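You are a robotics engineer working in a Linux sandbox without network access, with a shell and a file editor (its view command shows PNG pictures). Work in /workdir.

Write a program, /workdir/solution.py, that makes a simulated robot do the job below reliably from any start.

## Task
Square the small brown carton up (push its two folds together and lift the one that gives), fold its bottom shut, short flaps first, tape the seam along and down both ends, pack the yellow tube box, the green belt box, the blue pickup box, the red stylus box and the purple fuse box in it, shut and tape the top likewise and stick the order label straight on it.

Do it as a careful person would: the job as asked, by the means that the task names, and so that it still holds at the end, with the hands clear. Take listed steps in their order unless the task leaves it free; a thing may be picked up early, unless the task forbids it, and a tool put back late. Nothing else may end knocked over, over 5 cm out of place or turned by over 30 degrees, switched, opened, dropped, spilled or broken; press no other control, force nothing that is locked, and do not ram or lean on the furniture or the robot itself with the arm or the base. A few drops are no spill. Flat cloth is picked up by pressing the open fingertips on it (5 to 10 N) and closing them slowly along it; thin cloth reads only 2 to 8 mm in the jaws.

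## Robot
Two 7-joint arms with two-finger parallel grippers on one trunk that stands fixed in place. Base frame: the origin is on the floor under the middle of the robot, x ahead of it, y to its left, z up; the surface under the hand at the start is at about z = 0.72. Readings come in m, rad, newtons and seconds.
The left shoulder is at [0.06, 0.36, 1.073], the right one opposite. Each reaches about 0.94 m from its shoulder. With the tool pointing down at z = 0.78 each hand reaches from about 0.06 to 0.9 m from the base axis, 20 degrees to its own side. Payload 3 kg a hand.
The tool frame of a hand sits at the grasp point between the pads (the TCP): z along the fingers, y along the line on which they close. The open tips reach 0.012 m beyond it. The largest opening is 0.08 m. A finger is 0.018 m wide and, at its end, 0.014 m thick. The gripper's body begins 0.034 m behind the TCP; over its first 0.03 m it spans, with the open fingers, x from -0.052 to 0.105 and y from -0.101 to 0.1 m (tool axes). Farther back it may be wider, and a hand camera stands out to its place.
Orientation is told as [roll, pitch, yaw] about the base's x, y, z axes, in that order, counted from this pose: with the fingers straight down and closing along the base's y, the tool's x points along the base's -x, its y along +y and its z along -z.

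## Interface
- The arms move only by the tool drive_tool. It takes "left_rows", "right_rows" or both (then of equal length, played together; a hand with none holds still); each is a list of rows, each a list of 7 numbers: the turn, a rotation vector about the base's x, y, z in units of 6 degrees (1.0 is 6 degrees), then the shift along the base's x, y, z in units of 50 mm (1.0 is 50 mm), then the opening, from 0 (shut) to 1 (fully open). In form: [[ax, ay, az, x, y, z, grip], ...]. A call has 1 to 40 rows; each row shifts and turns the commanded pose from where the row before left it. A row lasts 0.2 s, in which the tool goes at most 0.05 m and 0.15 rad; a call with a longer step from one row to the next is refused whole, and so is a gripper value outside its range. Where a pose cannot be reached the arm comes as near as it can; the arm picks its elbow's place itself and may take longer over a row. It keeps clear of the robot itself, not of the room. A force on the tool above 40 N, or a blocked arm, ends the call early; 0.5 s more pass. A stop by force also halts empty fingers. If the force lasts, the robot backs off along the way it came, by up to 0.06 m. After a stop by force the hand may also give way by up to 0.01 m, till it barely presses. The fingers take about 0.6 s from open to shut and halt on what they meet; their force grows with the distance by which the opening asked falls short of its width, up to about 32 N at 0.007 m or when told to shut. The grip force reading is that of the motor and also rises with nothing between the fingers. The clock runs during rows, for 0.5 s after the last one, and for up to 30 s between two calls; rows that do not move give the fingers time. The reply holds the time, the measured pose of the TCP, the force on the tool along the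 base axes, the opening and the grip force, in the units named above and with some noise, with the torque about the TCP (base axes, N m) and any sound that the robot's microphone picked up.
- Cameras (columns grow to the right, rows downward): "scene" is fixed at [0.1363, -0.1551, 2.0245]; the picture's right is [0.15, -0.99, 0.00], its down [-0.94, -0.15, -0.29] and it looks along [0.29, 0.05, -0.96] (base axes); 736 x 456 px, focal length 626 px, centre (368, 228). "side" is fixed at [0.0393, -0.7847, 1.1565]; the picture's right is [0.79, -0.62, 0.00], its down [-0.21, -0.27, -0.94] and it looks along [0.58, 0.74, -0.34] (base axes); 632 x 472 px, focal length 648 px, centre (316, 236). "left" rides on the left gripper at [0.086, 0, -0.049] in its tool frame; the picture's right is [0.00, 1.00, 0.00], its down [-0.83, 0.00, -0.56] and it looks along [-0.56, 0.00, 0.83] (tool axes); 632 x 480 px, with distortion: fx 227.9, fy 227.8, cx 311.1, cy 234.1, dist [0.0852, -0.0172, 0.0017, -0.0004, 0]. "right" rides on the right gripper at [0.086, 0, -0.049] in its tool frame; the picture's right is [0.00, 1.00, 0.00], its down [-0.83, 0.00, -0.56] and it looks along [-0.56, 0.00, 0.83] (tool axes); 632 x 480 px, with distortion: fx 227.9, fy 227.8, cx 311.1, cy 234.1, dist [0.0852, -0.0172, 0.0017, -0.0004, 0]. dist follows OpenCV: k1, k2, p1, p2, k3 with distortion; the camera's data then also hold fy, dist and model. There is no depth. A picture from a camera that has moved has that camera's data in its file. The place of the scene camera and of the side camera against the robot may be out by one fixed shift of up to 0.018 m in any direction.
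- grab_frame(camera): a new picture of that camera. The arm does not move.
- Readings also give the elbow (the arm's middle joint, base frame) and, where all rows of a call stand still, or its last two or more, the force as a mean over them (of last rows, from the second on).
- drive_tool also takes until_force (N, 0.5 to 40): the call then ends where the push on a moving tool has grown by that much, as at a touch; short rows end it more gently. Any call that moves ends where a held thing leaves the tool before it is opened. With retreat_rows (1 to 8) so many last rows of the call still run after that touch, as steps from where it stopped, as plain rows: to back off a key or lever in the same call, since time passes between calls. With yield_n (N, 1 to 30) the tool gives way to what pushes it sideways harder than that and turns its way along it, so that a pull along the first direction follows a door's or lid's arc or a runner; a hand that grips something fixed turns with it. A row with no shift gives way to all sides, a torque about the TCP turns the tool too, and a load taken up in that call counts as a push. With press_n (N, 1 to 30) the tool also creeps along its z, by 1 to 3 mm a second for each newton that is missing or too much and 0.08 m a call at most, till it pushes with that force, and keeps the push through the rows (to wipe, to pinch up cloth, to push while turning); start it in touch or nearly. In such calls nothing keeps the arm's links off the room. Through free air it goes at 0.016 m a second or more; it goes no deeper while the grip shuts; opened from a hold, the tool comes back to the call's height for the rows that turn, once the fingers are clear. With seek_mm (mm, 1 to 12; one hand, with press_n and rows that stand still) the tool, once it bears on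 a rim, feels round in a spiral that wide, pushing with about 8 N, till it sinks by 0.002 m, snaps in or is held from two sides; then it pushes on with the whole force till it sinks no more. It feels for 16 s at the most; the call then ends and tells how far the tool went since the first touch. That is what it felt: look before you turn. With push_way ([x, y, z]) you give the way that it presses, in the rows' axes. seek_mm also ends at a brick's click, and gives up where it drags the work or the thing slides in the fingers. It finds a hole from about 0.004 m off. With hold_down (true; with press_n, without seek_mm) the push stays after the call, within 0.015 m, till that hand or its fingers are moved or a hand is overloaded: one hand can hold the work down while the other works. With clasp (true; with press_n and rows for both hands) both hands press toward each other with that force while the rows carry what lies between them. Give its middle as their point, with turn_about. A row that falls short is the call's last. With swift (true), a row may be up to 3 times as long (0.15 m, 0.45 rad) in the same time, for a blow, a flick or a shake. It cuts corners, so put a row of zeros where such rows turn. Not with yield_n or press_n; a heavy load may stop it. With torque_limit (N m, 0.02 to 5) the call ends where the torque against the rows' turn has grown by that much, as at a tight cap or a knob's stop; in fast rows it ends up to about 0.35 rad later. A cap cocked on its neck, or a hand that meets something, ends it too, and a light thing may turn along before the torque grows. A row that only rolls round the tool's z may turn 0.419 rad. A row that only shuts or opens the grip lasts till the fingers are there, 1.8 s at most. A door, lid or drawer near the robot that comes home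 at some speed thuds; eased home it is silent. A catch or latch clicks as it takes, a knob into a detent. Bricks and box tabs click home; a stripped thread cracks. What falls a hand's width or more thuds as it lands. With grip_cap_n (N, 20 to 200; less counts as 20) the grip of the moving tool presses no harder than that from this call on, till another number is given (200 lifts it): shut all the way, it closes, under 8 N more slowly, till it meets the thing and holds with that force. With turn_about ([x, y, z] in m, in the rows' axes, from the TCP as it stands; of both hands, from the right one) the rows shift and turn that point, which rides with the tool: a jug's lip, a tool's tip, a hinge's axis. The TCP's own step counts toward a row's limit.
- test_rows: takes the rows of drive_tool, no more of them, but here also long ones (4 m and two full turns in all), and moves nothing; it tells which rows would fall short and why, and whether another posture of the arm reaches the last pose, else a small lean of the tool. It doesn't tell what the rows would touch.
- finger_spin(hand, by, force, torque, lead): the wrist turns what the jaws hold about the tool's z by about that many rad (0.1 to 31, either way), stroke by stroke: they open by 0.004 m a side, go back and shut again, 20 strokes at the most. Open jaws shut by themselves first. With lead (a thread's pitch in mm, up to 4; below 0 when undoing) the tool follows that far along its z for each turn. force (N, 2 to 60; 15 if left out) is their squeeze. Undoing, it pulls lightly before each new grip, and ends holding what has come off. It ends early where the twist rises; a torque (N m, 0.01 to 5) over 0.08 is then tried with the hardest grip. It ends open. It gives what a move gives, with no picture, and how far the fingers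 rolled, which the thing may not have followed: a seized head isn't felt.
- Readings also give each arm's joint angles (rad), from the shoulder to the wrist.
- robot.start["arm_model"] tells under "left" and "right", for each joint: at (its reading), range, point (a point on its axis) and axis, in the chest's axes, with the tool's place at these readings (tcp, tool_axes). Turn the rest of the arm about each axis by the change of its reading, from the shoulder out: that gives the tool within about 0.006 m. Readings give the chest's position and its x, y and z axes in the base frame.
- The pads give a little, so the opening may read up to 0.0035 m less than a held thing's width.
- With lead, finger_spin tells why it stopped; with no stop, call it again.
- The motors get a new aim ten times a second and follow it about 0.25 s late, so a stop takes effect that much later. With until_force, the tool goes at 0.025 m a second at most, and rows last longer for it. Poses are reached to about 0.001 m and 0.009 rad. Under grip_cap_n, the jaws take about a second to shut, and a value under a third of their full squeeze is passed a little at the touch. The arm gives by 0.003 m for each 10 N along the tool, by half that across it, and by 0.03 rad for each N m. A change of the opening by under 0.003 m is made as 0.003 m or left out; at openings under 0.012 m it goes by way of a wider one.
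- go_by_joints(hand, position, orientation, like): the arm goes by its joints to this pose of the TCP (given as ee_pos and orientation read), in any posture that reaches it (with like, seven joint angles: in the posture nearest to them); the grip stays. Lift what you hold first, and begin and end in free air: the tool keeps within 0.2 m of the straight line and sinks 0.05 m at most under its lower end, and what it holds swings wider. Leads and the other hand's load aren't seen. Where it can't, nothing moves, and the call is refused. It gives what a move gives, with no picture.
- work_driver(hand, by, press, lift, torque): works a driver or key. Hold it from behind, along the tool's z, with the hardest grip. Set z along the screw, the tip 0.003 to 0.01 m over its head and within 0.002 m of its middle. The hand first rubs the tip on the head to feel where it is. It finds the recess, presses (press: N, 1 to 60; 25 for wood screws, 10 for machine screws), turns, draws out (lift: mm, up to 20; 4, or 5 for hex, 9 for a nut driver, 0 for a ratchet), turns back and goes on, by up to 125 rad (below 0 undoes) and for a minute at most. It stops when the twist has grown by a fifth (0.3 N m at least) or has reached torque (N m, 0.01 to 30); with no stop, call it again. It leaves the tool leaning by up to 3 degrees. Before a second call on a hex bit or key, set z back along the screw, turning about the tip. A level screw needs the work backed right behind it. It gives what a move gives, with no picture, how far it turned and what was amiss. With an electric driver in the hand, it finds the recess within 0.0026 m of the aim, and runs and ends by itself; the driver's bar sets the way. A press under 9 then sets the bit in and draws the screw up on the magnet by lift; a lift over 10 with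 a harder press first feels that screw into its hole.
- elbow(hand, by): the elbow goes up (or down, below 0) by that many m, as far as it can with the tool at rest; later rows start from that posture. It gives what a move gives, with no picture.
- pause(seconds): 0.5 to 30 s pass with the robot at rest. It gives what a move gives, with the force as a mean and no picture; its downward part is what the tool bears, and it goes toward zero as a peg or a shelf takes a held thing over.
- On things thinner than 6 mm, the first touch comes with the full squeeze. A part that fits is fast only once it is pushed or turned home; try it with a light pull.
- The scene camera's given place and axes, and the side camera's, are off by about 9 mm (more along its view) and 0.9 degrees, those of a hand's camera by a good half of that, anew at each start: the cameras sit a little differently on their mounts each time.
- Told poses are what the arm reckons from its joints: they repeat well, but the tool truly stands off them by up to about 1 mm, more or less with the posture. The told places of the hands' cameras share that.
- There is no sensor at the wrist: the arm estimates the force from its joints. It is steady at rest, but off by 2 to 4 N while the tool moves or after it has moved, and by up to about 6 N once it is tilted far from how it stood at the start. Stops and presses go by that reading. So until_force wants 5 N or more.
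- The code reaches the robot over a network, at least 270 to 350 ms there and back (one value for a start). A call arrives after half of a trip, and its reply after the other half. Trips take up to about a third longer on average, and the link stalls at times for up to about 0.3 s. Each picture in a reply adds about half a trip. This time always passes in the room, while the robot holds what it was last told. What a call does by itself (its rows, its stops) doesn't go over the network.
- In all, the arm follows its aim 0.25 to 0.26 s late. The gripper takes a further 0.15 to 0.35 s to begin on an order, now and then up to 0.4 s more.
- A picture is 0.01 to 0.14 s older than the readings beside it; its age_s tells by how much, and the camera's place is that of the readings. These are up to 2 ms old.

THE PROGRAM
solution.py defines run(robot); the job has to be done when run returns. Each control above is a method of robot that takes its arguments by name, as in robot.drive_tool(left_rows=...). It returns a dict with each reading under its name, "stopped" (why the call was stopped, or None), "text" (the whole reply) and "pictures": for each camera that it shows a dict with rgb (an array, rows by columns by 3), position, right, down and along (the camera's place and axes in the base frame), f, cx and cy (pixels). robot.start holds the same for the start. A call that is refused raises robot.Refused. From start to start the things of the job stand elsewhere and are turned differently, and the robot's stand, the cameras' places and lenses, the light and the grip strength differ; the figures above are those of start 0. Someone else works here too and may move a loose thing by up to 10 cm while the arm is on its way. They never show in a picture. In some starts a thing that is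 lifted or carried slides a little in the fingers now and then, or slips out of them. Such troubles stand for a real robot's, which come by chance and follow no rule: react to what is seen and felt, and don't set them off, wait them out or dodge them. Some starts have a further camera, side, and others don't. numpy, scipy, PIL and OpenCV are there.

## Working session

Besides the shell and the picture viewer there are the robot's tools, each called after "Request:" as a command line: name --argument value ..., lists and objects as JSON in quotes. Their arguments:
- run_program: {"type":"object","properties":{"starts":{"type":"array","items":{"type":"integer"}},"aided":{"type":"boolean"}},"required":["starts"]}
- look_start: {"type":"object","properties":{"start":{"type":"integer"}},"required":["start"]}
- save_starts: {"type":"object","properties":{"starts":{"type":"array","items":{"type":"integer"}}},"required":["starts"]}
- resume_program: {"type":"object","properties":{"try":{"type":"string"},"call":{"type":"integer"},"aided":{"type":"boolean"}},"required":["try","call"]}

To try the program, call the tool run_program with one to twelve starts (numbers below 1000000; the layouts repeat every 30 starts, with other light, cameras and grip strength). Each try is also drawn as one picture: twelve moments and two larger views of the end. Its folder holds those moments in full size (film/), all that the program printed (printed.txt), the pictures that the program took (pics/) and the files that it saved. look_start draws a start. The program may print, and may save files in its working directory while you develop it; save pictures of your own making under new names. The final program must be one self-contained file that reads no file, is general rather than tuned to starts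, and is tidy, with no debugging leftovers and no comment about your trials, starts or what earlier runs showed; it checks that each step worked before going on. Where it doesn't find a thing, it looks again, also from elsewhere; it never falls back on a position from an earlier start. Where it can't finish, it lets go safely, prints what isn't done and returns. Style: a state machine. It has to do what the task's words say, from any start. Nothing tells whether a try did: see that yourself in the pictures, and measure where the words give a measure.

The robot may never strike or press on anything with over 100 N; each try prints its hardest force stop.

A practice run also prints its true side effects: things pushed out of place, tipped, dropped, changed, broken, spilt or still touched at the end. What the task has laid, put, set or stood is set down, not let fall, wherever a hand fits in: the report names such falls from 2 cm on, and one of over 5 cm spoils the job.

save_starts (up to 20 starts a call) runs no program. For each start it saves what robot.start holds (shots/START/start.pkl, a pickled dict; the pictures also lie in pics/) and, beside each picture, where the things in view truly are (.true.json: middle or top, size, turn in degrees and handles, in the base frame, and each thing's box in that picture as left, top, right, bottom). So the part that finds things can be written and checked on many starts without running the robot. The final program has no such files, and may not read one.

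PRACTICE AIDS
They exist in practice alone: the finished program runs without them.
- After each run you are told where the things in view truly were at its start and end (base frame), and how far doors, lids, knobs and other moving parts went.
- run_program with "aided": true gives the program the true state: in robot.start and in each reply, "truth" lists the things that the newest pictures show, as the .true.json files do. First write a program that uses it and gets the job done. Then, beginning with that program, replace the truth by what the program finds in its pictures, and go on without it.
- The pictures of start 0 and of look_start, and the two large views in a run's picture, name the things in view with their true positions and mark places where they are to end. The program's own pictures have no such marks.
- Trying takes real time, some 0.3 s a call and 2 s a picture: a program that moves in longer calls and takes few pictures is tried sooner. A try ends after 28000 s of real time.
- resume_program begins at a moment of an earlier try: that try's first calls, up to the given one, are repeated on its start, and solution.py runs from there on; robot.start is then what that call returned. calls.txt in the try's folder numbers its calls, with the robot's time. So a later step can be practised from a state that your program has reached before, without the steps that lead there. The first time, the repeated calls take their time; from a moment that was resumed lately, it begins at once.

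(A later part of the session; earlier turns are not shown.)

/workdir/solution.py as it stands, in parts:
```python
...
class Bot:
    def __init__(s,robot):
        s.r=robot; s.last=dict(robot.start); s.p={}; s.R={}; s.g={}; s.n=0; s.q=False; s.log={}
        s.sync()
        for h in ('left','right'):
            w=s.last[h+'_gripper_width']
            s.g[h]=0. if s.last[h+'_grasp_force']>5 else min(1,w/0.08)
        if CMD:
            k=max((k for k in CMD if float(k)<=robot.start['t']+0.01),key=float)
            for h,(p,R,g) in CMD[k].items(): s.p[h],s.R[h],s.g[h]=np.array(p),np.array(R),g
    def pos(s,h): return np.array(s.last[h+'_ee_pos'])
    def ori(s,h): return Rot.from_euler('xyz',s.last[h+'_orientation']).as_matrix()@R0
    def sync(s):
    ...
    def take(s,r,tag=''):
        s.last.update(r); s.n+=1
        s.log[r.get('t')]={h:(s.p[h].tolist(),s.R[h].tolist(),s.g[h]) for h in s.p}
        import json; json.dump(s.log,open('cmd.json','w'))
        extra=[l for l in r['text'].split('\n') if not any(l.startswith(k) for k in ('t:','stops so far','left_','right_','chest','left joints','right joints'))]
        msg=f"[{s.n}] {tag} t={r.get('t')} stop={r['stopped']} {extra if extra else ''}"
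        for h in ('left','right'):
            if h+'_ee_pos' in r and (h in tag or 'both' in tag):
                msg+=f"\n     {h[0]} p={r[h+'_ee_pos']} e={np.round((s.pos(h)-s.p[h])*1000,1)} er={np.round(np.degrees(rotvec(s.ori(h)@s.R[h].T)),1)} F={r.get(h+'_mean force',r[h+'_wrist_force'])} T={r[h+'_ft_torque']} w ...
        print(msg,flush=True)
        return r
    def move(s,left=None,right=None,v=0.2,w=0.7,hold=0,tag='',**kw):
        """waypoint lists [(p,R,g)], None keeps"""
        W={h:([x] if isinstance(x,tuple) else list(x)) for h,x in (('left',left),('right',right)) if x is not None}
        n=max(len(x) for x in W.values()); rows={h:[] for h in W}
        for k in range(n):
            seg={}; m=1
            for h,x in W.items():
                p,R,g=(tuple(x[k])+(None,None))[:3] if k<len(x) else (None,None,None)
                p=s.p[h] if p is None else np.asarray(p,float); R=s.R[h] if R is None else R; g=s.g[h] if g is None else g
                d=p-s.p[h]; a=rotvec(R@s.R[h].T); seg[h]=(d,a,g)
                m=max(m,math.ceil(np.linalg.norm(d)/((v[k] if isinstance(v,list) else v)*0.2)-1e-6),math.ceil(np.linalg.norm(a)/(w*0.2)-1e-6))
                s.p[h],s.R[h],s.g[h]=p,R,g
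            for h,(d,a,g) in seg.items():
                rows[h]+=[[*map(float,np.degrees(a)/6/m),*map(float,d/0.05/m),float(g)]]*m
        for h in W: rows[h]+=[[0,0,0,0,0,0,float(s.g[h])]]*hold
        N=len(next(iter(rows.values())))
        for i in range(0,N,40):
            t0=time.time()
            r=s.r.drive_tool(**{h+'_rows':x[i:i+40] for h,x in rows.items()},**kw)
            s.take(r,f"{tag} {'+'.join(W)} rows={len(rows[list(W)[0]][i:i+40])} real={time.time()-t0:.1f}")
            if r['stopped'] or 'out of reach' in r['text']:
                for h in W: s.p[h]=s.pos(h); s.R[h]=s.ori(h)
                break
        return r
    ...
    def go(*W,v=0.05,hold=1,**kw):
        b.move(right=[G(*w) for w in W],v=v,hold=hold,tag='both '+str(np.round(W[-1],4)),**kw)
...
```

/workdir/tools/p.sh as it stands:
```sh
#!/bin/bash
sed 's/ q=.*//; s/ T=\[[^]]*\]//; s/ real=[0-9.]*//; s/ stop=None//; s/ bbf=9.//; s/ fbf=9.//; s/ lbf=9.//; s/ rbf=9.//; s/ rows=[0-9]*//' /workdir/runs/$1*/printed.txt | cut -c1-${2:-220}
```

View /workdir/v/a.png

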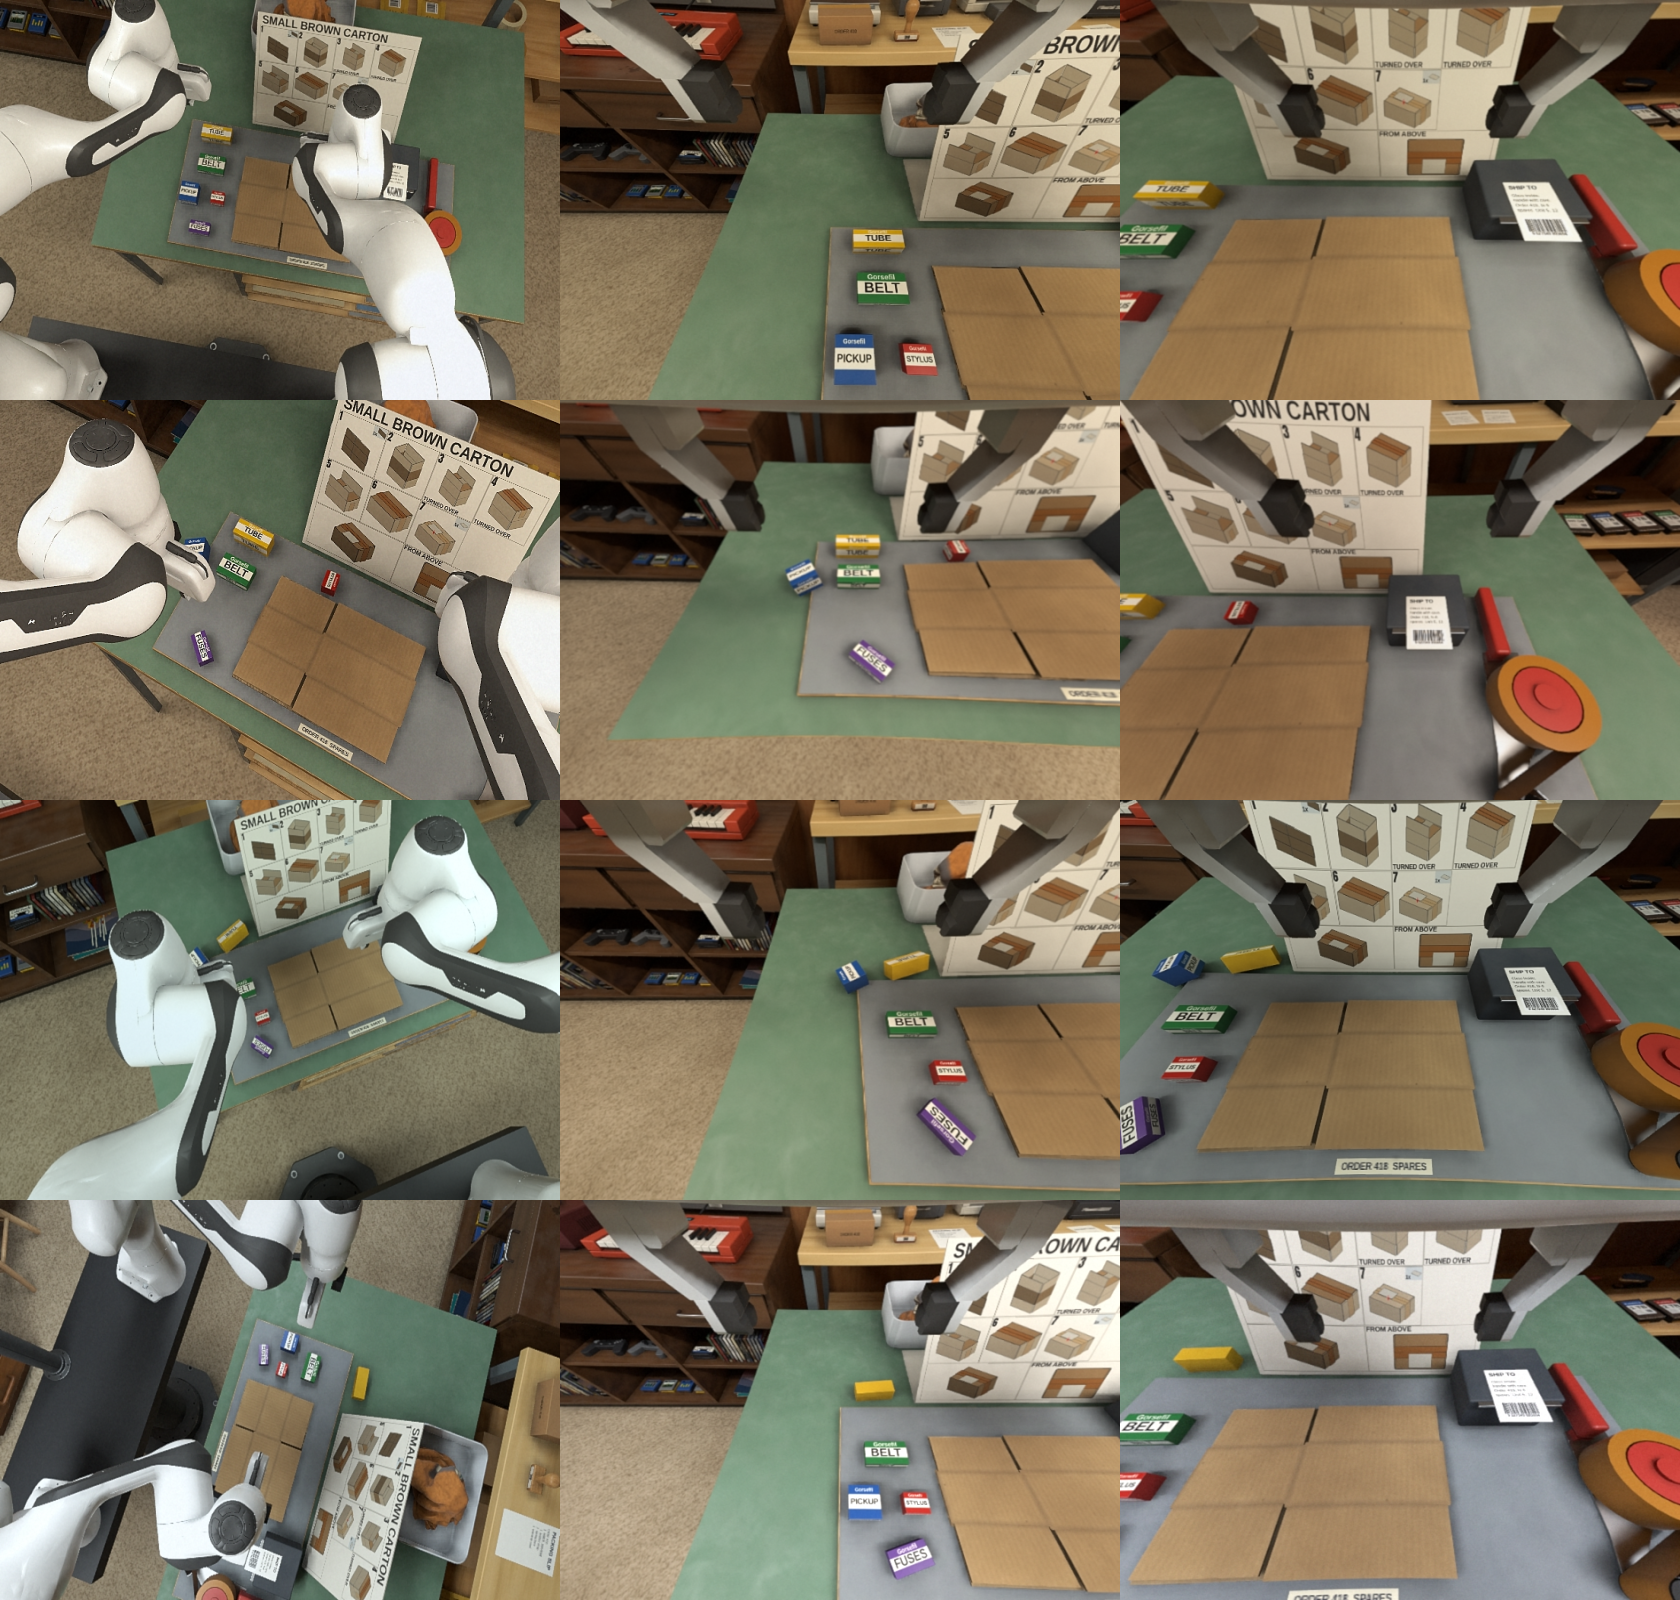

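```bash
cd /workdir && tools/p.sh 047 200 | grep -v '^     T' | head -120
```

```text
[1] both left+right t=374.9 
     l p=[0.507, -0.1584, 0.8281] e=[-2.1 -1.2 -0.5] er=[-0.2  0.1 -0.2] F=[-1.1, 2.8, 2.4] w=0.08 gf=0.1
     r p=[0.5086, -0.3411, 0.7985] e=[ 1.6  1.7 -0.6] er=[-0.2  0.3  0.1] F=[0.4, 0.0, -0.9] w=0.0279 gf=0.1
     A C[0.536, -0.246, 0.775] yaw-165.0 tilt90 btf=-78 bw=92 ftf=-77 ltf=92 rtf=92 rw=88
[2] both right t=378.8 
     l p=[0.5075, -0.1586, 0.8284] e=[-1.6 -1.4 -0.2] er=[-0.1 -0.  -0.1] F=[0.4, 1.8, 3.2] w=0.08 gf=0.0
     r p=[0.5756, -0.213, 0.8652] e=[ 1.3  2.2 -0.1] er=[-0.2  0.   0.3] F=[-1.6, 1.5, 0.4] w=0.0281 gf=0.7
     A C[0.538, -0.245, 0.775] yaw-164.0 tilt90 btf=-78 bw=92 ftf=41 ltf=91 rtf=91 rw=88
[3] both right t=380.0 
     l p=[0.5074, -0.1585, 0.8281] e=[-1.7 -1.3 -0.5] er=[-0.1 -0.  -0.2] F=[-0.1, 2.5, 1.9] w=0.08 gf=0.0
     r p=[0.5699, -0.1915, 0.8644] e=[ 2.1 -0.7  0.1] er=[-0.3 -0.1  0.3] F=[1.1, -0.7, -0.3] w=0.0279 gf=0.1
     A C[0.538, -0.244, 0.777] yaw-164.0 tilt91 btf=-78 bw=92 ftf=58 ltf=92 lw=88 rtf=93
[4] both left t=381.6 
     l p=[0.4887, -0.0924, 0.9247] e=[-2.6 -1.6 -1. ] er=[-0.2 -0.1 -0.2] F=[-0.6, -1.0, -0.1] w=0.08 gf=0.1
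     r p=[0.5689, -0.1893, 0.8649] e=[1.1 1.5 0.6] er=[-0.1  0.1  0.4] F=[0.9, 1.1, 2.0] w=0.0279 gf=0.1
     A C[0.538, -0.24, 0.775] yaw-164.0 tilt90 btf=-78 ftf=55 ltf=89 lw=88 rtf=85
[5] both right t=383.5 
     l p=[0.4894, -0.092, 0.925] e=[-1.9 -1.2 -0.7] er=[-0.1 -0.  -0.2] F=[0.2, 0.6, -0.5] w=0.08 gf=0.0
     r p=[0.5676, -0.1824, 0.8349] e=[1.3 3.  4. ] er=[ 0.  -0.   0.4] F=[-0.7, 4.0, 10.4] w=0.0279 gf=0.4
     A C[0.538, -0.24, 0.775] yaw-164.0 tilt90 btf=-78 ftf=90 ltf=90 lw=88 rtf=90
[6] both left t=388.8 
     l p=[0.5363, -0.1517, 0.8623] e=[-2.  -1.4 -0.4] er=[-0.2 -0.1  0.2] F=[1.5, 2.5, 2.0] w=0.0283 gf=0.6
     r p=[0.5681, -0.1828, 0.8349] e=[1.8 2.6 4. ] er=[ 0.  -0.1  0.2] F=[0.4, 3.3, 10.7] w=0.0279 gf=0.5
     A C[0.538, -0.24, 0.775] yaw-164.0 tilt90 btf=64 bw=92 ftf=90 ltf=90 lw=88 rtf=90
[7]  left t=390.8 
     l p=[0.5236, -0.1021, 0.8795] e=[-1.3 -1.9 -1.4] er=[-0.3 -0.2  0.1] F=[0.1, 0.8, 0.6] w=0.0282 gf=0.1
     A C[0.538, -0.24, 0.775] yaw-164.0 tilt90 btf=18 bw=92 ftf=90 ltf=90 lw=88
[8] both left t=395.4 
     l p=[0.4328, -0.1517, 0.91] e=[-0.7 -1.3 -1.3] er=[ 0.2 -0.4 -0.1] F=[1.0, 0.4, 0.9] w=0.0796 gf=0.1
     r p=[0.5678, -0.1829, 0.835] e=[1.5 2.5 4.1] er=[ 0.  -0.2  0.2] F=[2.3, 4.1, 10.2] w=0.0279 gf=0.1
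     A C[0.538, -0.24, 0.775] yaw-164.0 tilt90 btf=9 ftf=90 ltf=90 lw=88 rtf=90
[9] both left t=397.7 
     l p=[0.4422, -0.1872, 0.8666] e=[-1.  -0.5 -0.5] er=[ 0.2 -0.3 -0.1] F=[1.6, 3.2, 0.7] w=0.0588 gf=0.7
     r p=[0.5678, -0.1831, 0.835] e=[1.5 2.3 4.1] er=[ 0.  -0.2  0.2] F=[2.0, 3.6, 10.3] w=0.0279 gf=0.2
     A C[0.538, -0.241, 0.775] yaw-164.0 tilt90 btf=43 ftf=90 ltf=90 lw=88 rtf=90 rw=88
[10] both left t=399.8 
     l p=[0.4457, -0.1998, 0.8331] e=[-0.7 -1.3  4.7] er=[ 0.1 -0.3 -0.2] F=[-0.7, 5.6, 11.0] w=0.0481 gf=1.1
     r p=[0.5678, -0.1833, 0.835] e=[1.5 2.1 4.1] er=[-0.  -0.2  0.3] F=[2.4, 3.1, 10.0] w=0.0279 gf=0.0
     A C[0.538, -0.241, 0.775] yaw-164.0 tilt90 btf=90 ftf=90 ltf=90 lw=88 rtf=90 rw=88
[11] both right t=401.8 
     l p=[0.4457, -0.2001, 0.8331] e=[-0.7 -1.6  4.7] er=[ 0.1 -0.2 -0.2] F=[-0.8, 5.7, 11.5] w=0.0481 gf=0.7
     r p=[0.6056, -0.3283, 0.9508] e=[ 0.5  2.  -0.1] er=[-0.2 -0.1  0.3] F=[0.4, 3.2, -1.1] w=0.0279 gf=0.0
     A C[0.538, -0.241, 0.775] yaw-164.0 tilt90 btf=90 bw=92 ftf=90 rtf=90 rw=88
[12] pic scene 
[13] pic side 
     A C[0.538, -0.241, 0.775] yaw-164.0 tilt90 btf=90 bw=92 ftf=90 rtf=90 rw=88
     pose [ 0.5161 -0.1755  0.    ] 106.0 2.5
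[14]  right t=407.7 
     r p=[0.5908, -0.5189, 0.7737] e=[ 0.8  2.1 -0.3] er=[0.  0.1 0. ] F=[-1.1, 1.5, 0.3] w=0.04 gf=0.1
[15] right right t=409.9 
     r p=[0.5906, -0.519, 0.7741] e=[0.6 2.  0.1] er=[-0.   0.1  0.2] F=[-0.5, 0.9, 0.47] w=0.0218 gf=32.4
[16] right right t=416.8 
     r p=[0.7129, -0.1331, 1.0302] e=[ 0.4  1.7 -0.1] er=[0.1 0.2 0. ] F=[-0.3, 5.7, -4.7] w=0.0218 gf=31.9
[17] both [-1.25e-01 -6.60e-02  1.00e+02] right t=418.8 
     l p=[0.4457, -0.201, 0.8331] e=[-0.7 -2.5  4.7] er=[-0.1 -0.2 -0.1] F=[0.1, 2.4, 10.5] w=0.0481 gf=1.4
     r p=[0.704, -0.1355, 0.9247] e=[1.1 2.  0.4] er=[-0.   0.1 -0. ] F=[-0.1, 4.6, -5.8] w=0.0218 gf=32.2
[18] both [-1.095e-01 -6.600e-02  1.000e+02] right t=420.9 ['heard: rip']
     l p=[0.4457, -0.2012, 0.8333] e=[-0.7 -2.7  4.9] er=[-0.1 -0.2 -0.1] F=[0.03, 1.95, 10.58] w=0.0481 gf=0.6
     r p=[0.6892, -0.1397, 0.9251] e=[1.2 2.1 0.8] er=[ 0.5 -1.   0.4] F=[3.4, 5.38, -5.36] w=0.0218 gf=31.9
[19] pic scene 
     A C[0.538, -0.242, 0.775] yaw-164.0 tilt90 btf=90 bw=92 ftf=90 rtf=90 rw=88
[20] both [-5.0e-02  9.0e-03  8.5e+01] right t=426.6 ['heard: snap, rip, rip']
     l p=[0.4455, -0.2014, 0.8332] e=[-0.9 -2.9  4.8] er=[-0.  -0.3 -0.1] F=[0.2, 1.2, 10.0] w=0.048 gf=0.8
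     r p=[0.5868, -0.1687, 1.0137] e=[0.5 2.3 3.4] er=[ 0.4 -0.1  0.4] F=[2.1, 6.1, 5.8] w=0.0218 gf=32.3
     A C[0.538, -0.242, 0.775] yaw-164.0 tilt90 btf=90 bw=92 ftf=90 rtf=90 rw=88
[21]  left t=431.2 
     l p=[0.4773, -0.0484, 0.9151] e=[-1.8 -1.8  0.3] er=[-0.2 -0.1 -0. ] F=[0.9, 0.6, -0.2] w=0.08 gf=0.1
     A C[0.538, -0.242, 0.775] yaw-164.0 tilt90 btf=90 bw=92 ftf=90 ltf=90 rtf=90 rw=88
[22] both [4.e-02 9.e-03 8.e+01] right t=433.5 ['heard: rip, rip']
     l p=[0.4774, -0.0486, 0.9146] e=[-1.7 -2.  -0.2] er=[-0.2  0.   0. ] F=[0.9, -0.1, 0.3] w=0.08 gf=0.1
     r p=[0.4852, -0.1982, 1.0144] e=[0.7 2.  3.1] er=[0.1 0.  0.3] F=[-0.2, 5.7, 2.8] w=0.0218 gf=32.0
[23]  left t=436.1 
     l p=[0.5007, -0.126, 0.8344] e=[-0.5 -2.5  5.6] er=[-0.7 -0.2  0. ] F=[0.6, 0.3, 12.1] w=0.08 gf=0.1
[24] both [ 0.125 -0.03  30.   ] right t=443.0 ['heard: rip']
     l p=[0.5006, -0.1262, 0.8344] e=[-0.6 -2.7  5.6] er=[-0.7 -0.2  0. ] F=[0.1, 0.6, 11.4] w=0.08 gf=0.1
     r p=[0.2682, -0.2604, 0.91] e=[0.6 2.  0.6] er=[-0.4  0.3  0.2] F=[-0.5, 4.9, -6.3] w=0.0218 gf=31.8
[25] both [ 0.1105 -0.066  30.    ] right t=446.1 ['heard: rip, snap, rip']
     l p=[0.5005, -0.1262, 0.8344] e=[-0.7 -2.7  5.6] er=[-0.7 -0.2  0. ] F=[0.69, 0.86, 11.14] w=0.08 gf=0.0
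     r p=[0.2808, -0.2571, 0.8742] e=[-0.8  1.3  0.8] er=[-0.6  1.2  0.6] F=[-7.0, 2.31, -4.9] w=0.0224 gf=31.7
[26] both [ 0.118 -0.072 53.   ] right t=448.7 
     l p=[0.5003, -0.1261, 0.8344] e=[-0.9 -2.6  5.6] er=[-0.7 -0.2  0. ] F=[1.1, -0.4, 11.7] w=0.08 gf=0.1
     r p=[0.3266, -0.2433, 0.9144] e=[-3.1  1.2  2.7] er=[0.2 0.8 0.8] F=[-11.5, -0.3, 2.1] w=0.0224 gf=31.5
[27] both [ 0.16  0.1  80.  ] right t=451.6 ['heard: snap']
     l p=[0.5007, -0.1261, 0.8344] e=[-0.5 -2.6  5.6] er=[-0.7 -0.2  0. ] F=[1.4, 0.3, 12.5] w=0.08 gf=0.1
     r p=[0.3698, -0.2323, 1.1027] e=[0.6 0.9 0.4] er=[ 0.3 -0.4  0.1] F=[-1.1, 3.5, -5.7] w=0.0218 gf=31.7
[28] pic side 
     A C[0.538, -0.242, 0.775] yaw-164.0 tilt90 btf=90 bw=92 ftf=90 ltf=90 rtf=90 rw=88
[29] both left+right t=455.6 
     l p=[0.4737, -0.0331, 0.9193] e=[-1.  -1.8 -0.7] er=[-0.4 -0.   0.1] F=[0.1, 0.2, -0.7] w=0.08 gf=0.0
     r p=[0.615, -0.3918, 1.0499] e=[1.  0.1 0.9] er=[ 0.1 -0.2  0.4] F=[0.0, 4.7, -5.4] w=0.0218 gf=32.3
[30] right right t=462.1 
     r p=[0.5906, -0.5207, 0.776] e=[0.6 0.3 0.5] er=[ 0.1 -0.  -0.1] F=[0.7, 1.9, -4.4] w=0.0218 gf=31.2
[31] right right t=464.8 
     r p=[0.5907, -0.5196, 0.775] e=[ 0.7  1.4 -0.5] er=[ 0.1 -0.  -0.1] F=[1.42, 0.07, -1.57] w=0.0399 gf=0.1
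[32]  right t=467.4 
     r p=[0.5909, -0.5207, 0.9737] e=[ 0.9  0.3 -0.3] er=[ 0.2 -0.  -0.1] F=[1.4, 2.5, 1.5] w=0.0399 gf=0.1
[33] pic scene 
[34] pic side 
     A C[0.538, -0.242, 0.775] yaw-164.0 tilt90 btf=90 bw=92 ftf=90 ltf=90 rtf=90 rw=88
     pose [ 0.5161 -0.1765  0.    ] 106.0 2.5
[35] right right t=476.2 
     r p=[0.5717, -0.4085, 0.814] e=[0.5 1.5 1.1] er=[0.2 0.3 0.1] F=[-0.4, 3.0, -0.3] w=0.0319 gf=0.0
[36] right right t=478.9 
     r p=[0.5713, -0.4079, 0.8224] e=[0.1 2.1 1.5] er=[0.1 0.1 0. ] F=[1.47, 2.89, 2.61] w=0.0004 gf=32.1
[37] right right t=481.1 
     r p=[0.5214, -0.4084, 0.9337] e=[0.2 1.6 0.8] er=[0.2 0.4 0. ] F=[-0.6, 1.8, -1.2] w=0.0004 gf=32.2
[38] both left+right t=484.0 
     l p=[0.5696, -0.0692, 0.8985] e=[-0.8 -2.3 -1.3] er=[-0.1  0.1 -0. ] F=[-0.1, 1.2, 0.3] w=0.0 gf=24.6
     r p=[0.4981, -0.1428, 0.9021] e=[0.9 1.7 1.2] er=[-0.2  0.3 -0. ] F=[1.1, 1.4, 0.2] w=0.0004 gf=32.3
[39] right right t=486.7 
     r p=[0.473, -0.15, 0.8471] e=[0.4 1.5 1.3] er=[-0.2  0.4 -0. ] F=[-0.1, 2.0, 0.9] w=0.0004 gf=31.7
[40] pic left 
[41] both left t=489.9 
     l p=[0.5334, -0.1362, 0.8352] e=[ 0.6 -1.6  5.2] er=[-0.2 -0.1  0.1] F=[-2.4, 6.6, 15.4] w=0.0 gf=25.4
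     r p=[0.473, -0.1501, 0.8472] e=[0.4 1.4 1.4] er=[ 0.   0.3 -0. ] F=[0.9, 0.7, 0.6] w=0.0004 gf=31.9
[42] pic side 
[43] both right t=492.0 
     l p=[0.5335, -0.1364, 0.8352] e=[ 0.7 -1.8  5.2] er=[-0.2 -0.1  0.1] F=[-2.21, 5.9, 15.4] w=0.0 gf=25.1
     r p=[0.4727, -0.15, 0.8474] e=[0.1 1.5 1.6] er=[-0.1  0.3 -0.1] F=[0.11, 1.23, 0.99] w=0.0104 gf=0.0
[44] both right t=493.6 
```

```bash
cd /workdir && tools/p.sh 040 200 | grep -v '^     T' | head -70; cat dev/body.py | head -40; head -c 1500 runs/047_start0/calls.txt; tail -5 runs/047_start0/calls.txt | cut -c1-300
```

```text
[1] left left t=202.3 
     l p=[0.3491, -0.1396, 0.8139] e=[-0.3  0.  -0.1] er=[-0.  0.  0.] F=[4.9, -3.3, 0.1] w=0.0315 gf=0.1
[2] both right t=206.3 
     l p=[0.3491, -0.1392, 0.8138] e=[-0.3  0.4 -0.2] er=[-0. -0. -0.] F=[4.8, -3.2, 0.1] w=0.0315 gf=0.0
     r p=[0.5938, -0.154, 0.8989] e=[0.5 0.1 2.9] er=[ 0.1 -0.1 -0.1] F=[-0.9, 0.1, 6.6] w=0.0478 gf=0.2
     A C[0.528, -0.24, 0.842] yaw13.0 tilt90 bw=92 ltf=-0 lw=88 rw=88
[3] right right t=208.0 
     r p=[0.6201, -0.1486, 0.9006] e=[-0.1 -0.7  2.4] er=[ 0.4 -0.3  0.1] F=[-1.8, -0.9, 5.4] w=0.0478 gf=0.4
     A C[0.548, -0.236, 0.856] yaw14.0 tilt90 bw=92 ltf=-0 lw=88 rw=88
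[4] right right t=209.8 
     r p=[0.6495, -0.1415, 0.8964] e=[ 0.9 -0.1  2.2] er=[0.2 0.  0.1] F=[1.5, 0.7, 4.1] w=0.0478 gf=0.0
     A C[0.571, -0.231, 0.868] yaw14.0 tilt89 bw=92 ltf=-0 lw=88 rw=88
[5] right right t=211.5 
     r p=[0.6741, -0.1362, 0.888] e=[ 1.  -0.5  1.8] er=[ 0.3 -0.1 -0.1] F=[1.1, 1.9, 3.7] w=0.0478 gf=0.0
     A C[0.594, -0.226, 0.874] yaw15.0 tilt89 btf=2 bw=92 ltf=-0 rw=88
[6] pic side 
[7] pic left 
[8] both left t=215.0 
     l p=[0.4563, -0.1152, 0.8136] e=[-0.3 -0.3 -0.4] er=[-0.  -0.   0.1] F=[4.6, -2.3, -0.3] w=0.0315 gf=0.1
     r p=[0.674, -0.1363, 0.888] e=[ 0.9 -0.6  1.8] er=[ 0.3 -0.1 -0.2] F=[2.1, 1.7, 3.7] w=0.0478 gf=0.0
     A C[0.594, -0.226, 0.874] yaw15.0 tilt89 btf=2 bw=92 ltf=-0 lw=88 rtf=-0 rw=88
[9] both left t=217.0 
     l p=[0.4562, -0.1153, 0.8136] e=[-0.4 -0.4 -0.4] er=[-0.2  0.1  0.1] F=[4.26, -2.64, 0.04] w=0.0032 gf=31.8
     r p=[0.6741, -0.1375, 0.8877] e=[ 1.  -1.8  1.5] er=[ 0.3 -0.1 -0.2] F=[1.84, -0.02, 3.74] w=0.0476 gf=0.1
[10] pic side 
[11] pic left 
     A C[0.591, -0.226, 0.875] yaw13.0 tilt89 btf=2 bw=92 ltf=0 lw=88 rtf=-0 rw=88
[12] both right t=221.6 
     l p=[0.456, -0.1152, 0.8135] e=[-0.6 -0.3 -0.5] er=[ 0.1  0.1 -0.1] F=[4.8, -2.0, -0.5] w=0.0032 gf=32.4
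     r p=[0.5497, -0.4505, 1.0489] e=[-0.3 -0.5 -1.1] er=[ 0.1 -0.1 -0.2] F=[1.4, 0.8, -1.6] w=0.0478 gf=0.0
     A C[0.591, -0.227, 0.875] yaw13.0 tilt89 btf=1 bw=92 ftf=-0 ltf=0 lw=88 rtf=-0
[13] left left t=224.7 
     l p=[0.4265, -0.122, 0.9126] e=[-0.7 -0.4 -0.6] er=[ 0.1  0.3 -0.2] F=[1.7, -0.1, -1.1] w=0.0032 gf=32.0
[14] pic side 
     A C[0.561, -0.233, 0.848] yaw158.0 tilt90 btf=1 bw=92 ftf=-0 ltf=0 lw=88 rtf=-0
[15] left left t=226.6 
     l p=[0.4254, -0.1228, 0.9026] e=[-1.8 -1.2  1.4] er=[ 0.2 -0.1 -0.3] F=[0.4, -0.5, 4.6] w=0.0032 gf=32.1
     A C[0.56, -0.234, 0.838] yaw102.0 tilt89 btf=0 bw=92 ftf=-0 ltf=0 lw=88 rtf=0
[16] left left t=228.9 
     l p=[0.4252, -0.123, 0.9027] e=[-2.  -1.4  1.5] er=[ 0.3 -0.  -0.4] F=[2.1, -0.52, 0.64] w=0.0322 gf=0.0
     A C[0.56, -0.238, 0.833] yaw102.0 tilt88 btf=0 bw=92 ftf=-0 ltf=0 lw=88 rtf=0
[17] left left t=231.7 
     l p=[0.3841, -0.1318, 0.8624] e=[-1.5 -0.6 -0.3] er=[-0.   0.2  0.2] F=[4.4, -2.1, 0.0] w=0.0484 gf=0.0
[18] pic left 
     A C[0.56, -0.238, 0.833] yaw102.0 tilt88 btf=0 bw=92 ftf=-0 ltf=0 lw=88 rtf=0
[19] left left t=234.1 
     l p=[0.4374, -0.1195, 0.8519] e=[-1.  -0.4 -1.2] er=[-0.   0.3  0.2] F=[3.9, -2.0, -1.0] w=0.0484 gf=0.0
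     A C[0.56, -0.238, 0.833] yaw102.0 tilt88 btf=0 bw=92 ftf=-0 ltf=0 lw=88 rtf=0
[20] left left t=236.3 
     l p=[0.4373, -0.1196, 0.852] e=[-1.1 -0.5 -1.1] er=[-0.   0.3  0.2] F=[4.03, -2.19, -0.71] w=0.0032 gf=31.9
     A C[0.561, -0.233, 0.84] yaw-17.0 tilt90 btf=0 bw=92 ftf=-0 ltf=0 lw=88 rtf=0
[21] left left t=240.3 
     l p=[0.5178, -0.1007, 0.8831] e=[-0.7 -0.1 -0.5] er=[ 0.3  0.1 -0.2] F=[-0.9, 0.0, -1.7] w=0.0032 gf=32.3
[22] pic side 
     A C[0.536, -0.237, 0.783] yaw-167.0 tilt88 btf=-1 bw=92 ftf=-0 ltf=0 lw=88 rtf=0
[23] left left t=242.3 
     l p=[0.5174, -0.1004, 0.8714] e=[-1.1  0.2 -0.2] er=[ 0.1  0.2 -0.2] F=[0.3, 1.2, 0.4] w=0.0032 gf=32.3
     A C[0.536, -0.238, 0.775] yaw-167.0 tilt90 btf=0 bw=92 ftf=-0 ltf=0 lw=88 rtf=0
[24] left left t=244.1 
     l p=[0.5174, -0.1004, 0.8714] e=[-1.1  0.2 -0.2] er=[ 0.1  0.2 -0.2] F=[0.39, 0.61, 0.09] w=0.0243 gf=0.1
[25] left left t=245.7 
     l p=[0.5356, -0.0963, 0.9753] e=[-0.7  0.2  0.3] er=[-0.   0.1 -0. ] F=[-0.2, -0.1, 0.7] w=0.0243 gf=0.1
[26] pic side 
[27] pic scene 
     A C[0.536, -0.238, 0.775] yaw-167.0 tilt90 btf=0 bw=92 ftf=-0 ltf=0 lw=88 rtf=0 rw=88
from kin import *
import itertools
def boxpts(c,h,R=np.eye(3),n=0.012):
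    g=[np.linspace(-a,a,max(2,int(2*a/n)+1)) for a in h]; P=np.array(list(itertools.product(*g)))
    e=(np.abs(np.abs(P)-h)<1e-9).sum(1); return P[e>=1]@R.T+c, e[e>=1]
def cyl(c,a,r,L,n=0.012):
    a=unit(a); u=unit(np.cross(a,[0.3,0.5,0.8])); v=np.cross(a,u)
    return np.array([c+a*s+r*(u*math.cos(t)+v*math.sin(t)) for s in np.linspace(-L/2,L/2,max(2,int(L/n)+1)) for t in np.linspace(0,6.283,int(6.283*r/n)+1)])
CR=np.column_stack([-CAM_D,Y,CAM_A]); 
PARTS={'body':(V(0,0,-0.05),V(0.021,0.101,0.016),np.eye(3)),'body2':(V(0,0,-0.084),V(0.029,0.102,0.018),np.eye(3)),'grip':(V(0,0,-0.122),V(0.04,0.088,0.017),np.eye(3)),'block':(V(-0.041,0,-0.062),V(0.011,0.02,0.024),np.eye(3)),
 'cam':(CAM_P-CAM_A*0.013,V(0.012,0.014,0.012),CR),'stalk':(V(0.06,0,-0.085),V(0.04,0.005,0.005),rot(Y,-38))}
HAND={k:boxpts(*v) for k,v in PARTS.items()}
def parts(h,p,R,g,q=None,edges=False):
    o={k:(P[e>=2] if edges else P)@R.T+p for k,(P,e) in HAND.items()}
    o['fing']=np.vstack([boxpts(V(0,s*(0.04*g+0.007),-0.011),V(0.009,0.007,0.023))[0] for s in(1,-1)])@R.T+p
    o['l7']=cyl(V(0,0,-0.128),Z,0.044,0.055,0.02 if edges else 0.012)@R.T+p
    o['l6']=cyl(V(0,0,-0.21),Z,0.046,0.11,0.03 if edges else 0.012)@R.T+p
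    if q is not None:
        _,_,P,A=ARM[h].fk(q); c=P[5]+A[5]*np.dot(p-P[5],A[5])
        o['j6']=cyl(c,A[5],0.055,0.12,0.03 if edges else 0.015)
        o['l5']=cyl(c-A[4]*0.17*np.sign(np.dot(A[4],c-P[3])),A[4],0.06,0.34,0.03)
    return o
def sdbox(P,c,h,R=np.eye(3)):
    d=np.abs((P-c)@R)-h; return np.linalg.norm(np.maximum(d,0),axis=1)+np.minimum(d.max(1),0)

def world(B):
    B=V(B[0],B[1],0); I=np.eye(3)
    return {'board':(B+V(0,0,0.72),V(0.165,0.39,0.01),I),'table':(B+V(0.2,0,0.70),V(0.41,0.6,0.02),I),
      'feeder':(B+V(0.101,-0.208,0.7675),V(0.059,0.06,0.0375),I),'label':(B+V(0.063,-0.208,0.805),V(0.045,0.03,0.001),I),
      'boxesL':(B+V(0,0.33,0.75),V(0.17,0.085,0.02),I),'boxesB':(B+V(0.16,0.1,0.75),V(0.06,0.24,0.02),I),
      'gun':(B+V(0,-0.335,0.759),V(0.154,0.063,0.029),I),
      'leaflet':(B+V(0.273,0,0.852),V(0.003,0.21,0.16),rot(Y,35))}
def clear(h,p,R,g,obs,q=None,skip=()):
    o=[]
    for k,P in parts(h,p,R,g,q).items():
        for n,b in obs.items():
            if (k,n) not in skip: o.append((sdbox(P,*b).min(),k,n))
    return sorted(o)
def fmt(o,n=2): return ' '.join('%s/%s %.0f'%(k,m,d*1000) for d,k,m in o[:n])
1 4.7 s drive_tool
2 5.0 s grab_frame
3 7.0 s drive_tool
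4 10.3 s drive_tool
5 12.7 s drive_tool
6 14.8 s drive_tool
7 16.4 s drive_tool
8 18.2 s drive_tool
9 20.9 s drive_tool
10 21.2 s grab_frame
11 23.1 s drive_tool
12 23.4 s grab_frame
13 26.8 s drive_tool
14 27.2 s grab_frame
15 30.6 s drive_tool
16 33.0 s drive_tool
17 36.3 s drive_tool
18 38.9 s drive_tool
19 47.2 s drive_tool
20 49.8 s drive_tool
21 58.4 s drive_tool
22 61.1 s drive_tool
23 61.4 s grab_frame
24 63.2 s drive_tool
25 63.6 s grab_frame
26 66.4 s drive_tool
27 69.4 s drive_tool
28 73.9 s drive_tool
29 75.7 s drive_tool
30 76.9 s drive_tool
31 83.2 s drive_tool
32 85.0 s drive_tool
33 89.6 s drive_tool
34 91.5 s drive_tool
35 95.3 s drive_tool
36 97.0 s drive_tool
37 98.2 s drive_tool
38 99.8 s drive_tool
39 100.9 s drive_tool
40 102.3 s drive_tool
41 103.8 s drive_tool
42 107.2 s drive_tool
43 109.8 s drive_tool
44 111.9 s drive_tool
45 113.3 s drive_tool
46 115.2 s drive_tool
47 120.8 s drive_tool
48 123.5 s drive_tool
49 123.8 s grab_frame
50 131.6 s drive_tool
51 134.2 s drive_tool
52 136.3 s drive_tool
53 138.1 s drive_tool
54 143.6 s drive_tool
55 145.4 s drive_tool
56 149.8 s drive_tool
57 150.1 s grab_frame
58 152.5 s drive_tool
59 156.0 s drive_tool
60 160.9 s drive_tool
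61 162.8 s drive_tool
62 163.1 s grab_frame
63 165.7 s drive_tool
64 168.3 s drive_tool
65 171.2 s drive_tool
66 171.5 s grab_frame
67 174.6 s drive_tool
68 180.8 s drive_tool
69 182.6 s drive_tool
70 185.8 s drive_tool
71 186.2 s198 504.2 s drive_tool
199 506.8 s drive_tool
200 508.7 s drive_tool
201 509.0 s grab_frame
202 509.5 s grab_frame
```

```bash
mkdir -p /workdir/src && cd /workdir/src && cat > 00_head.py <<'E'
"""Erect, pack, tape and label a small carton with two arms.

The job is a state machine. After each action both hand cameras look at the carton, a model of it
is fitted to the pictures, and what is seen decides the next state. Lengths are in metres, angles
in degrees, and places in the robot's base frame unless told otherwise.
"""
import itertools
import math
from collections import Counter
from dataclasses import dataclass, replace

import cv2
import numpy as np
from scipy.spatial.transform import Rotation

HANDS = ("left", "right")
X, Y, Z = np.eye(3)
TABLE_TOP, BOARD_TOP = 0.72, 0.73


# ------------------------------------------------------------------------------------ geometry

def vec(*values):
    return np.array(values, float)


def unit(v):
    return v / np.linalg.norm(v)


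def sincos(angle):
    return math.sin(math.radians(angle)), math.cos(math.radians(angle))


def azimuth(angle):
    """The level unit vector at this angle from the base's x axis."""
    s, c = sincos(angle)
    return vec(c, s, 0)


def bearing(v):
    """The angle of a vector about the vertical."""
    return math.degrees(math.atan2(v[1], v[0]))


def wrap(angle, period=360):
    return (angle + period / 2) % period - period / 2


def turn(rotvec):
    """The matrix of a rotation vector in radians."""
    return cv2.Rodrigues(np.asarray(rotvec, float))[0]


def rot(axis, angle):
    return turn(unit(axis) * math.radians(angle))


def rotvec(R):
    return Rotation.from_matrix(R).as_rotvec()


def frame(z, x):
    """Right-handed axes with this z, and with x as near as can be to the one given."""
    z = unit(z)
    x = unit(x - z * (x @ z))
    return np.column_stack([x, np.cross(z, x), z])


CORNERS = np.array(list(itertools.product((-1, 1), repeat=3)), float)


@dataclass
class Block:
    """A cuboid, or just a frame: middle, axes (as columns) and edge lengths."""
    p: np.ndarray
    R: np.ndarray
    size: np.ndarray = None

    def point(self, x, y, z):
        return self.p + self.R @ vec(x, y, z)

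    def corners(self):
        return self.p + (CORNERS * self.size / 2) @ self.R.T

    def distance(self, points):
        """Distance of each point from the surface, negative inside."""
        d = np.abs((points - self.p) @ self.R) - self.size / 2
        return np.linalg.norm(np.maximum(d, 0), axis=-1) + np.minimum(d.max(axis=-1), 0)


E
cat > 10_arms.py <<'E'
# ---------------------------------------------------------------------------------------- arms

OPEN, SHUT = 0.08, 0.0
FAST, SLOW, GENTLE = 0.24, 0.1, 0.03    # tool speeds in m/s
FINGER_TIP = 0.012                      # beyond the grasp point
FINGER_EDGE = 0.009                     # half a finger's width
ROW_TIME, ROW_TURN, ROWS_PER_CALL = 0.2, 0.145, 40


class Trouble(Exception):
    """A step did not go as it should."""


@dataclass
class Pose:
    """An aim for one hand, the speed to it, and the time to stay there."""
    p: np.ndarray
    R: np.ndarray
    opening: float = None
    speed: float = FAST
    wait: float = 0.0

    def __add__(self, shift):
        return replace(self, p=self.p + shift)

    def but(self, **changes):
        return replace(self, **changes)

    def back(self, distance):
        """The pose drawn back along the fingers."""
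        return self + self.R[:, 2] * -distance

    def at_height(self, z):
        return self + Z * (z - self.p[2])


def tip(point, R, opening=None, x=0.0, y=0.0, **how):
    """The pose that puts the spot (x, y) of the fingertips' plane on a point."""
    return Pose(point - R @ vec(x, y, FINGER_TIP), R, opening, **how)


def downward(camera_side, lean=0):
    """Axes of a hand that points down and leans toward the side on which its camera is."""
    s, c = sincos(lean)
    return frame(-Z * c - camera_side * s, camera_side)


def heading(hand, R):
    """The turn of a hand about the vertical, counted the way its wrist can go."""
    middle = -60 if hand == "left" else 60
    return middle + wrap(bearing(-R[:, 0]) - middle)


class Arms:
    """Drives the hands through lists of poses and keeps the latest readings."""

    def __init__(self, robot):
        self.robot = robot
        self.reading = dict(robot.start)
        self.aim = {}
        for hand in HANDS:
            squeezing = self.reading[hand + "_grasp_force"] > 5
            self.aim[hand] = self.pose(hand).but(opening=SHUT if squeezing else self.width(hand))

    def pose(self, hand):
        R = Rotation.from_euler("xyz", self.reading[hand + "_orientation"]).as_matrix()
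        return Pose(vec(*self.reading[hand + "_ee_pos"]), R @ downward(-X))

    def width(self, hand):
        return self.reading[hand + "_gripper_width"]

    def force(self, hand):
        return vec(*self.reading[hand + "_wrist_force"])

    def settle(self, *hands):
        """Count the next rows from the measured pose; only for hands that touch nothing."""
        for hand in hands:
            self.aim[hand] = self.pose(hand).but(opening=self.aim[hand].opening)

    def move(self, left=None, right=None, **options):
        """Play the paths side by side; None in a path keeps that hand where it is.

        Returns True if a touch asked for by until_force ended the move.
        """
        paths = {hand: path for hand, path in zip(HANDS, (left, right)) if path}
        rows, goal = self._rows(paths)
        for first in range(0, len(rows[next(iter(paths))]), ROWS_PER_CALL):
            part = {hand + "_rows": rows[hand][first:first + ROWS_PER_CALL] for hand in paths}
            reply = self._call(self.robot.drive_tool, **part, **options)
            if reply["stopped"]:
                for hand in paths:
                    opening = part[hand + "_rows"][0][6] * OPEN
                    self.aim[hand] = self.pose(hand).but(opening=opening)
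                if "until_force" in options:
                    return True
                raise Trouble("a move was stopped: " + str(reply["stopped"]))
        self.aim.update(goal)
        if "out of reach" in reply["text"]:
            misses = [np.linalg.norm(self.pose(hand).p - goal[hand].p) for hand in paths]
            if max(misses) > 0.008:
                self.settle(*paths)
                raise Trouble("a pose was out of reach")
        return False

    def reaches(self, hand, path):
        """Whether the hand can follow a path from where it is."""
        rows = self._rows({hand: path})[0][hand][:ROWS_PER_CALL]
        try:
            return "every row is in reach" in self.robot.test_rows(**{hand + "_rows": rows})["text"]
        except self.robot.Refused:
            return False

    def unwind(self, hand, pose):
        """Go through free air to a pose, in the posture that the arm had at the start."""
        angles = Rotation.from_matrix(pose.R @ downward(-X).T).as_euler("xyz")
        self._call(self.robot.go_by_joints, hand=hand, position=pose.p.tolist(),
                   orientation=angles.tolist(), like=[0.0, 0.0, 0.0, 2.2, 0.0, 0.9, 0.0])
        self.settle(hand)

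    def _call(self, control, **arguments):
        try:
            reply = control(**arguments)
        except self.robot.Refused as refusal:
            raise Trouble(f"a move was refused: {refusal}") from refusal
        self.reading.update(reply)
        return reply

    def _rows(self, paths):
        """The rows for some paths, and the aims at which they end."""
        now = {hand: self.aim[hand] for hand in paths}
        rows = {hand: [] for hand in paths}
        for goals in itertools.zip_longest(*paths.values()):
            legs = {hand: Leg(hand, now[hand], goal or now[hand].but(wait=0))
                    for hand, goal in zip(paths, goals)}
            count = max(leg.count for leg in legs.values())
            still = round(max(leg.goal.wait for leg in legs.values()) / ROW_TIME)
            for hand, leg in legs.items():
                rows[hand] += leg.rows(count, still)
                now[hand] = leg.goal.but(speed=FAST, wait=0)
        return rows, now


class Leg:
    """The straight way of one hand from a pose to the next."""

    def __init__(self, hand, start, goal):
        self.start = start
        self.goal = goal if goal.opening is not None else goal.but(opening=start.opening)
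        self.shift = goal.p - start.p
        self.swing = np.zeros(3)
        if max(start.R[2, 2], goal.R[2, 2]) < -0.7:
            swing = heading(hand, goal.R) - heading(hand, start.R)
            if abs(swing) > 120:        # the shortest turn may be one that the wrist cannot make
                self.swing = Z * math.radians(swing)
        self.rest = rotvec(turn(-self.swing) @ goal.R @ start.R.T)
        angle = np.linalg.norm(self.swing + self.rest)
        self.count = max(1, math.ceil(np.linalg.norm(self.shift) / (goal.speed * ROW_TIME) - 1e-6),
                         math.ceil(angle / ROW_TURN))

    def rows(self, count, still):
        grip = float(np.clip(self.goal.opening / OPEN, 0, 1))
        turned = [turn(self.swing * f) @ turn(self.rest * f) for f in np.linspace(0, 1, count + 1)]
        shift = (self.shift / count / 0.05).tolist()
        rows = [(np.degrees(rotvec(b @ a.T)) / 6).round(9).tolist() + shift + [grip]
                for a, b in zip(turned, turned[1:])]
        return rows + [[0.0] * 6 + [grip]] * still


E
cd /workdir; grep -l "test_rows" runs/*/solution.py | head -3; grep -n -A8 "def test" runs/039_start0/solution.py | cut -c1-250; grep -h "in reach\|fall" runs/039_start0/printed.txt | head -5 | cut -c1-400; grep -h "out of reach" runs/*/printed.txt | head -5 | cut -c1-600; grep -h "stop=[^N]" runs/*/printed.txt | head -8 | cut -c1-400
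```

```text
runs/003_start0/solution.py
runs/039_start0/solution.py
197:def test(b,h,W):
198-    p,R=b.p[h],b.R[h]; rows=[]
199-    for q,Q in W:
200-        rows.append([*map(float,np.degrees(rotvec(Q@R.T))/6),*map(float,(q-p)/0.05),0.5]); p,R=q,Q
201-    r=b.r.test_rows(**{h+'_rows':rows}); print('   TEST',np.round(W[-1][0],3),r['text'][:420].replace('\n',' '))
202-def run(robot):
203-    b=Bot(robot); b.q=True
204-    b.joints('right',V(0.5,-0.45,1.05),ori(),like=[0.14,0.035,0.086,2.3,0,0.8,0.23])
205-    for cx,cy,phi in((0.41,-0.03,110),(0.41,-0.1,110),(0.41,0.04,110),(0.41,-0.03,125),(0.36,-0.03,110)):
   TEST [ 0.26  -0.011  0.786] every row is in reach
   TEST [ 0.26  -0.081  0.786] every row is in reach
   TEST [0.26  0.059 0.786] every row is in reach
   TEST [ 0.26  -0.05   0.786] every row is in reach
   TEST [ 0.21  -0.011  0.786] left hand would fall short: row 4, 5 (row 4: the arm would meet the robot's body; short by 0.005 m and 0.0 rad; no clear posture reaches the last pose from here; it does with the tool turned by [-0.122, 0.157, -0.175] rad about the base axes)
[3]  left+right rows=4 real=7.2 t=4.8 stop=None ['right hand out of reach, approached as far as the arm can: row 3 (row 3: joint 6 at its end (1 is at the shoulder); short by 0.003 m and 0.017 rad)']
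[1] right right rows=12 real=20.4 t=20.9 stop=None ['right hand out of reach, approached as far as the arm can: row 9 (row 9: the arm would meet the other arm; short by 0.009 m and 0.0 rad)']
[2] right right rows=9 real=7.2 t=21.9 stop=None ['right hand out of reach, approached as far as the arm can: row 1 (row 1: the arm would meet the other arm; short by 0.015 m and 0.017 rad)']
[3] right right rows=15 real=6.4 t=22.9 stop=None ['right hand out of reach, approached as far as the arm can: row 1 (row 1: the arm would meet the other arm; short by 0.032 m and 0.017 rad)']
[4] right right rows=9 real=6.2 t=24.0 stop=None ['right hand out of reach, approached as far as the arm can: row 1 (row 1: the arm would meet the other arm; short by 0.015 m and 0.017 rad)']
[3] both left+right rows=4 real=6.9 t=5.7 stop=stopped in row 4 (right hand): the force on the tool passed its limit at 40 N (the readings are from after the stop); the commanded pose is now the measured one ['stops so far: 1, the hardest at 40 N', 'stopped in row 4 (right hand): the force on the tool passed its limit at 40 N (the readings are from after the stop); the commanded pose is now the me
[8] both left+right rows=4 real=6.5 t=14.2 stop=stopped in row 4 (left hand): the force on the tool passed its limit at 40 N (the readings are from after the stop); the commanded pose is now the measured one ['stops so far: 2, the hardest at 40 N', 'stopped in row 4 (left hand): the force on the tool passed its limit at 40 N (the readings are from after the stop); the commanded pose is now the mea
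[4] right right rows=9 real=7.7 t=6.8 stop=stopped in row 7 (right hand): the force on the tool changed by as much as was asked; the commanded pose now lies on the row's line, as far along as the tool got ["stopped in row 7 (right hand): the force on the tool changed by as much as was asked; the commanded pose now lies on the row's line, as far along as the tool got"]
[4] left left rows=8 real=12.8 t=19.5 stop=stopped in row 5 (left hand): the force on the tool changed by as much as was asked; the commanded pose now lies on the row's line, as far along as the tool got ["stopped in row 5 (left hand): the force on the tool changed by as much as was asked; the commanded pose now lies on the row's line, as far along as the tool got"]
[7] right right rows=12 real=26.2 t=23.4 stop=stopped in row 10 (right hand): the force on the tool changed by as much as was asked; the commanded pose now lies on the row's line, as far along as the tool got ["stopped in row 10 (right hand): the force on the tool changed by as much as was asked; the commanded pose now lies on the row's line, as far along as the tool got"]
[2] both left rows=7 real=7.7 t=18.3 stop=stopped in row 3 (right hand): the force on the tool passed its limit at 44 N (the readings are from after the stop); the commanded pose is now the measured one ['stopped in row 3 (right hand): the force on the tool passed its limit at 44 N (the readings are from after the stop); the commanded pose is now the measured one']
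[3] both left rows=11 real=13.1 t=20.7 stop=stopped in row 9 (right hand): the force on the tool passed its limit at 50 N (the readings are from after the stop); the commanded pose is now the measured one ['stopped in row 9 (right hand): the force on the tool passed its limit at 50 N (the readings are from after the stop); the commanded pose is now the measured one']
[5] right right rows=7 real=13.0 t=23.1 stop=stopped in row 5 (right hand): the force on the tool passed its limit at 43 N (the readings are from after the stop); the commanded pose is now the measured one ['stopped in row 5 (right hand): the force on the tool passed its limit at 43 N (the readings are from after the stop); the commanded pose is now the measured one']
```

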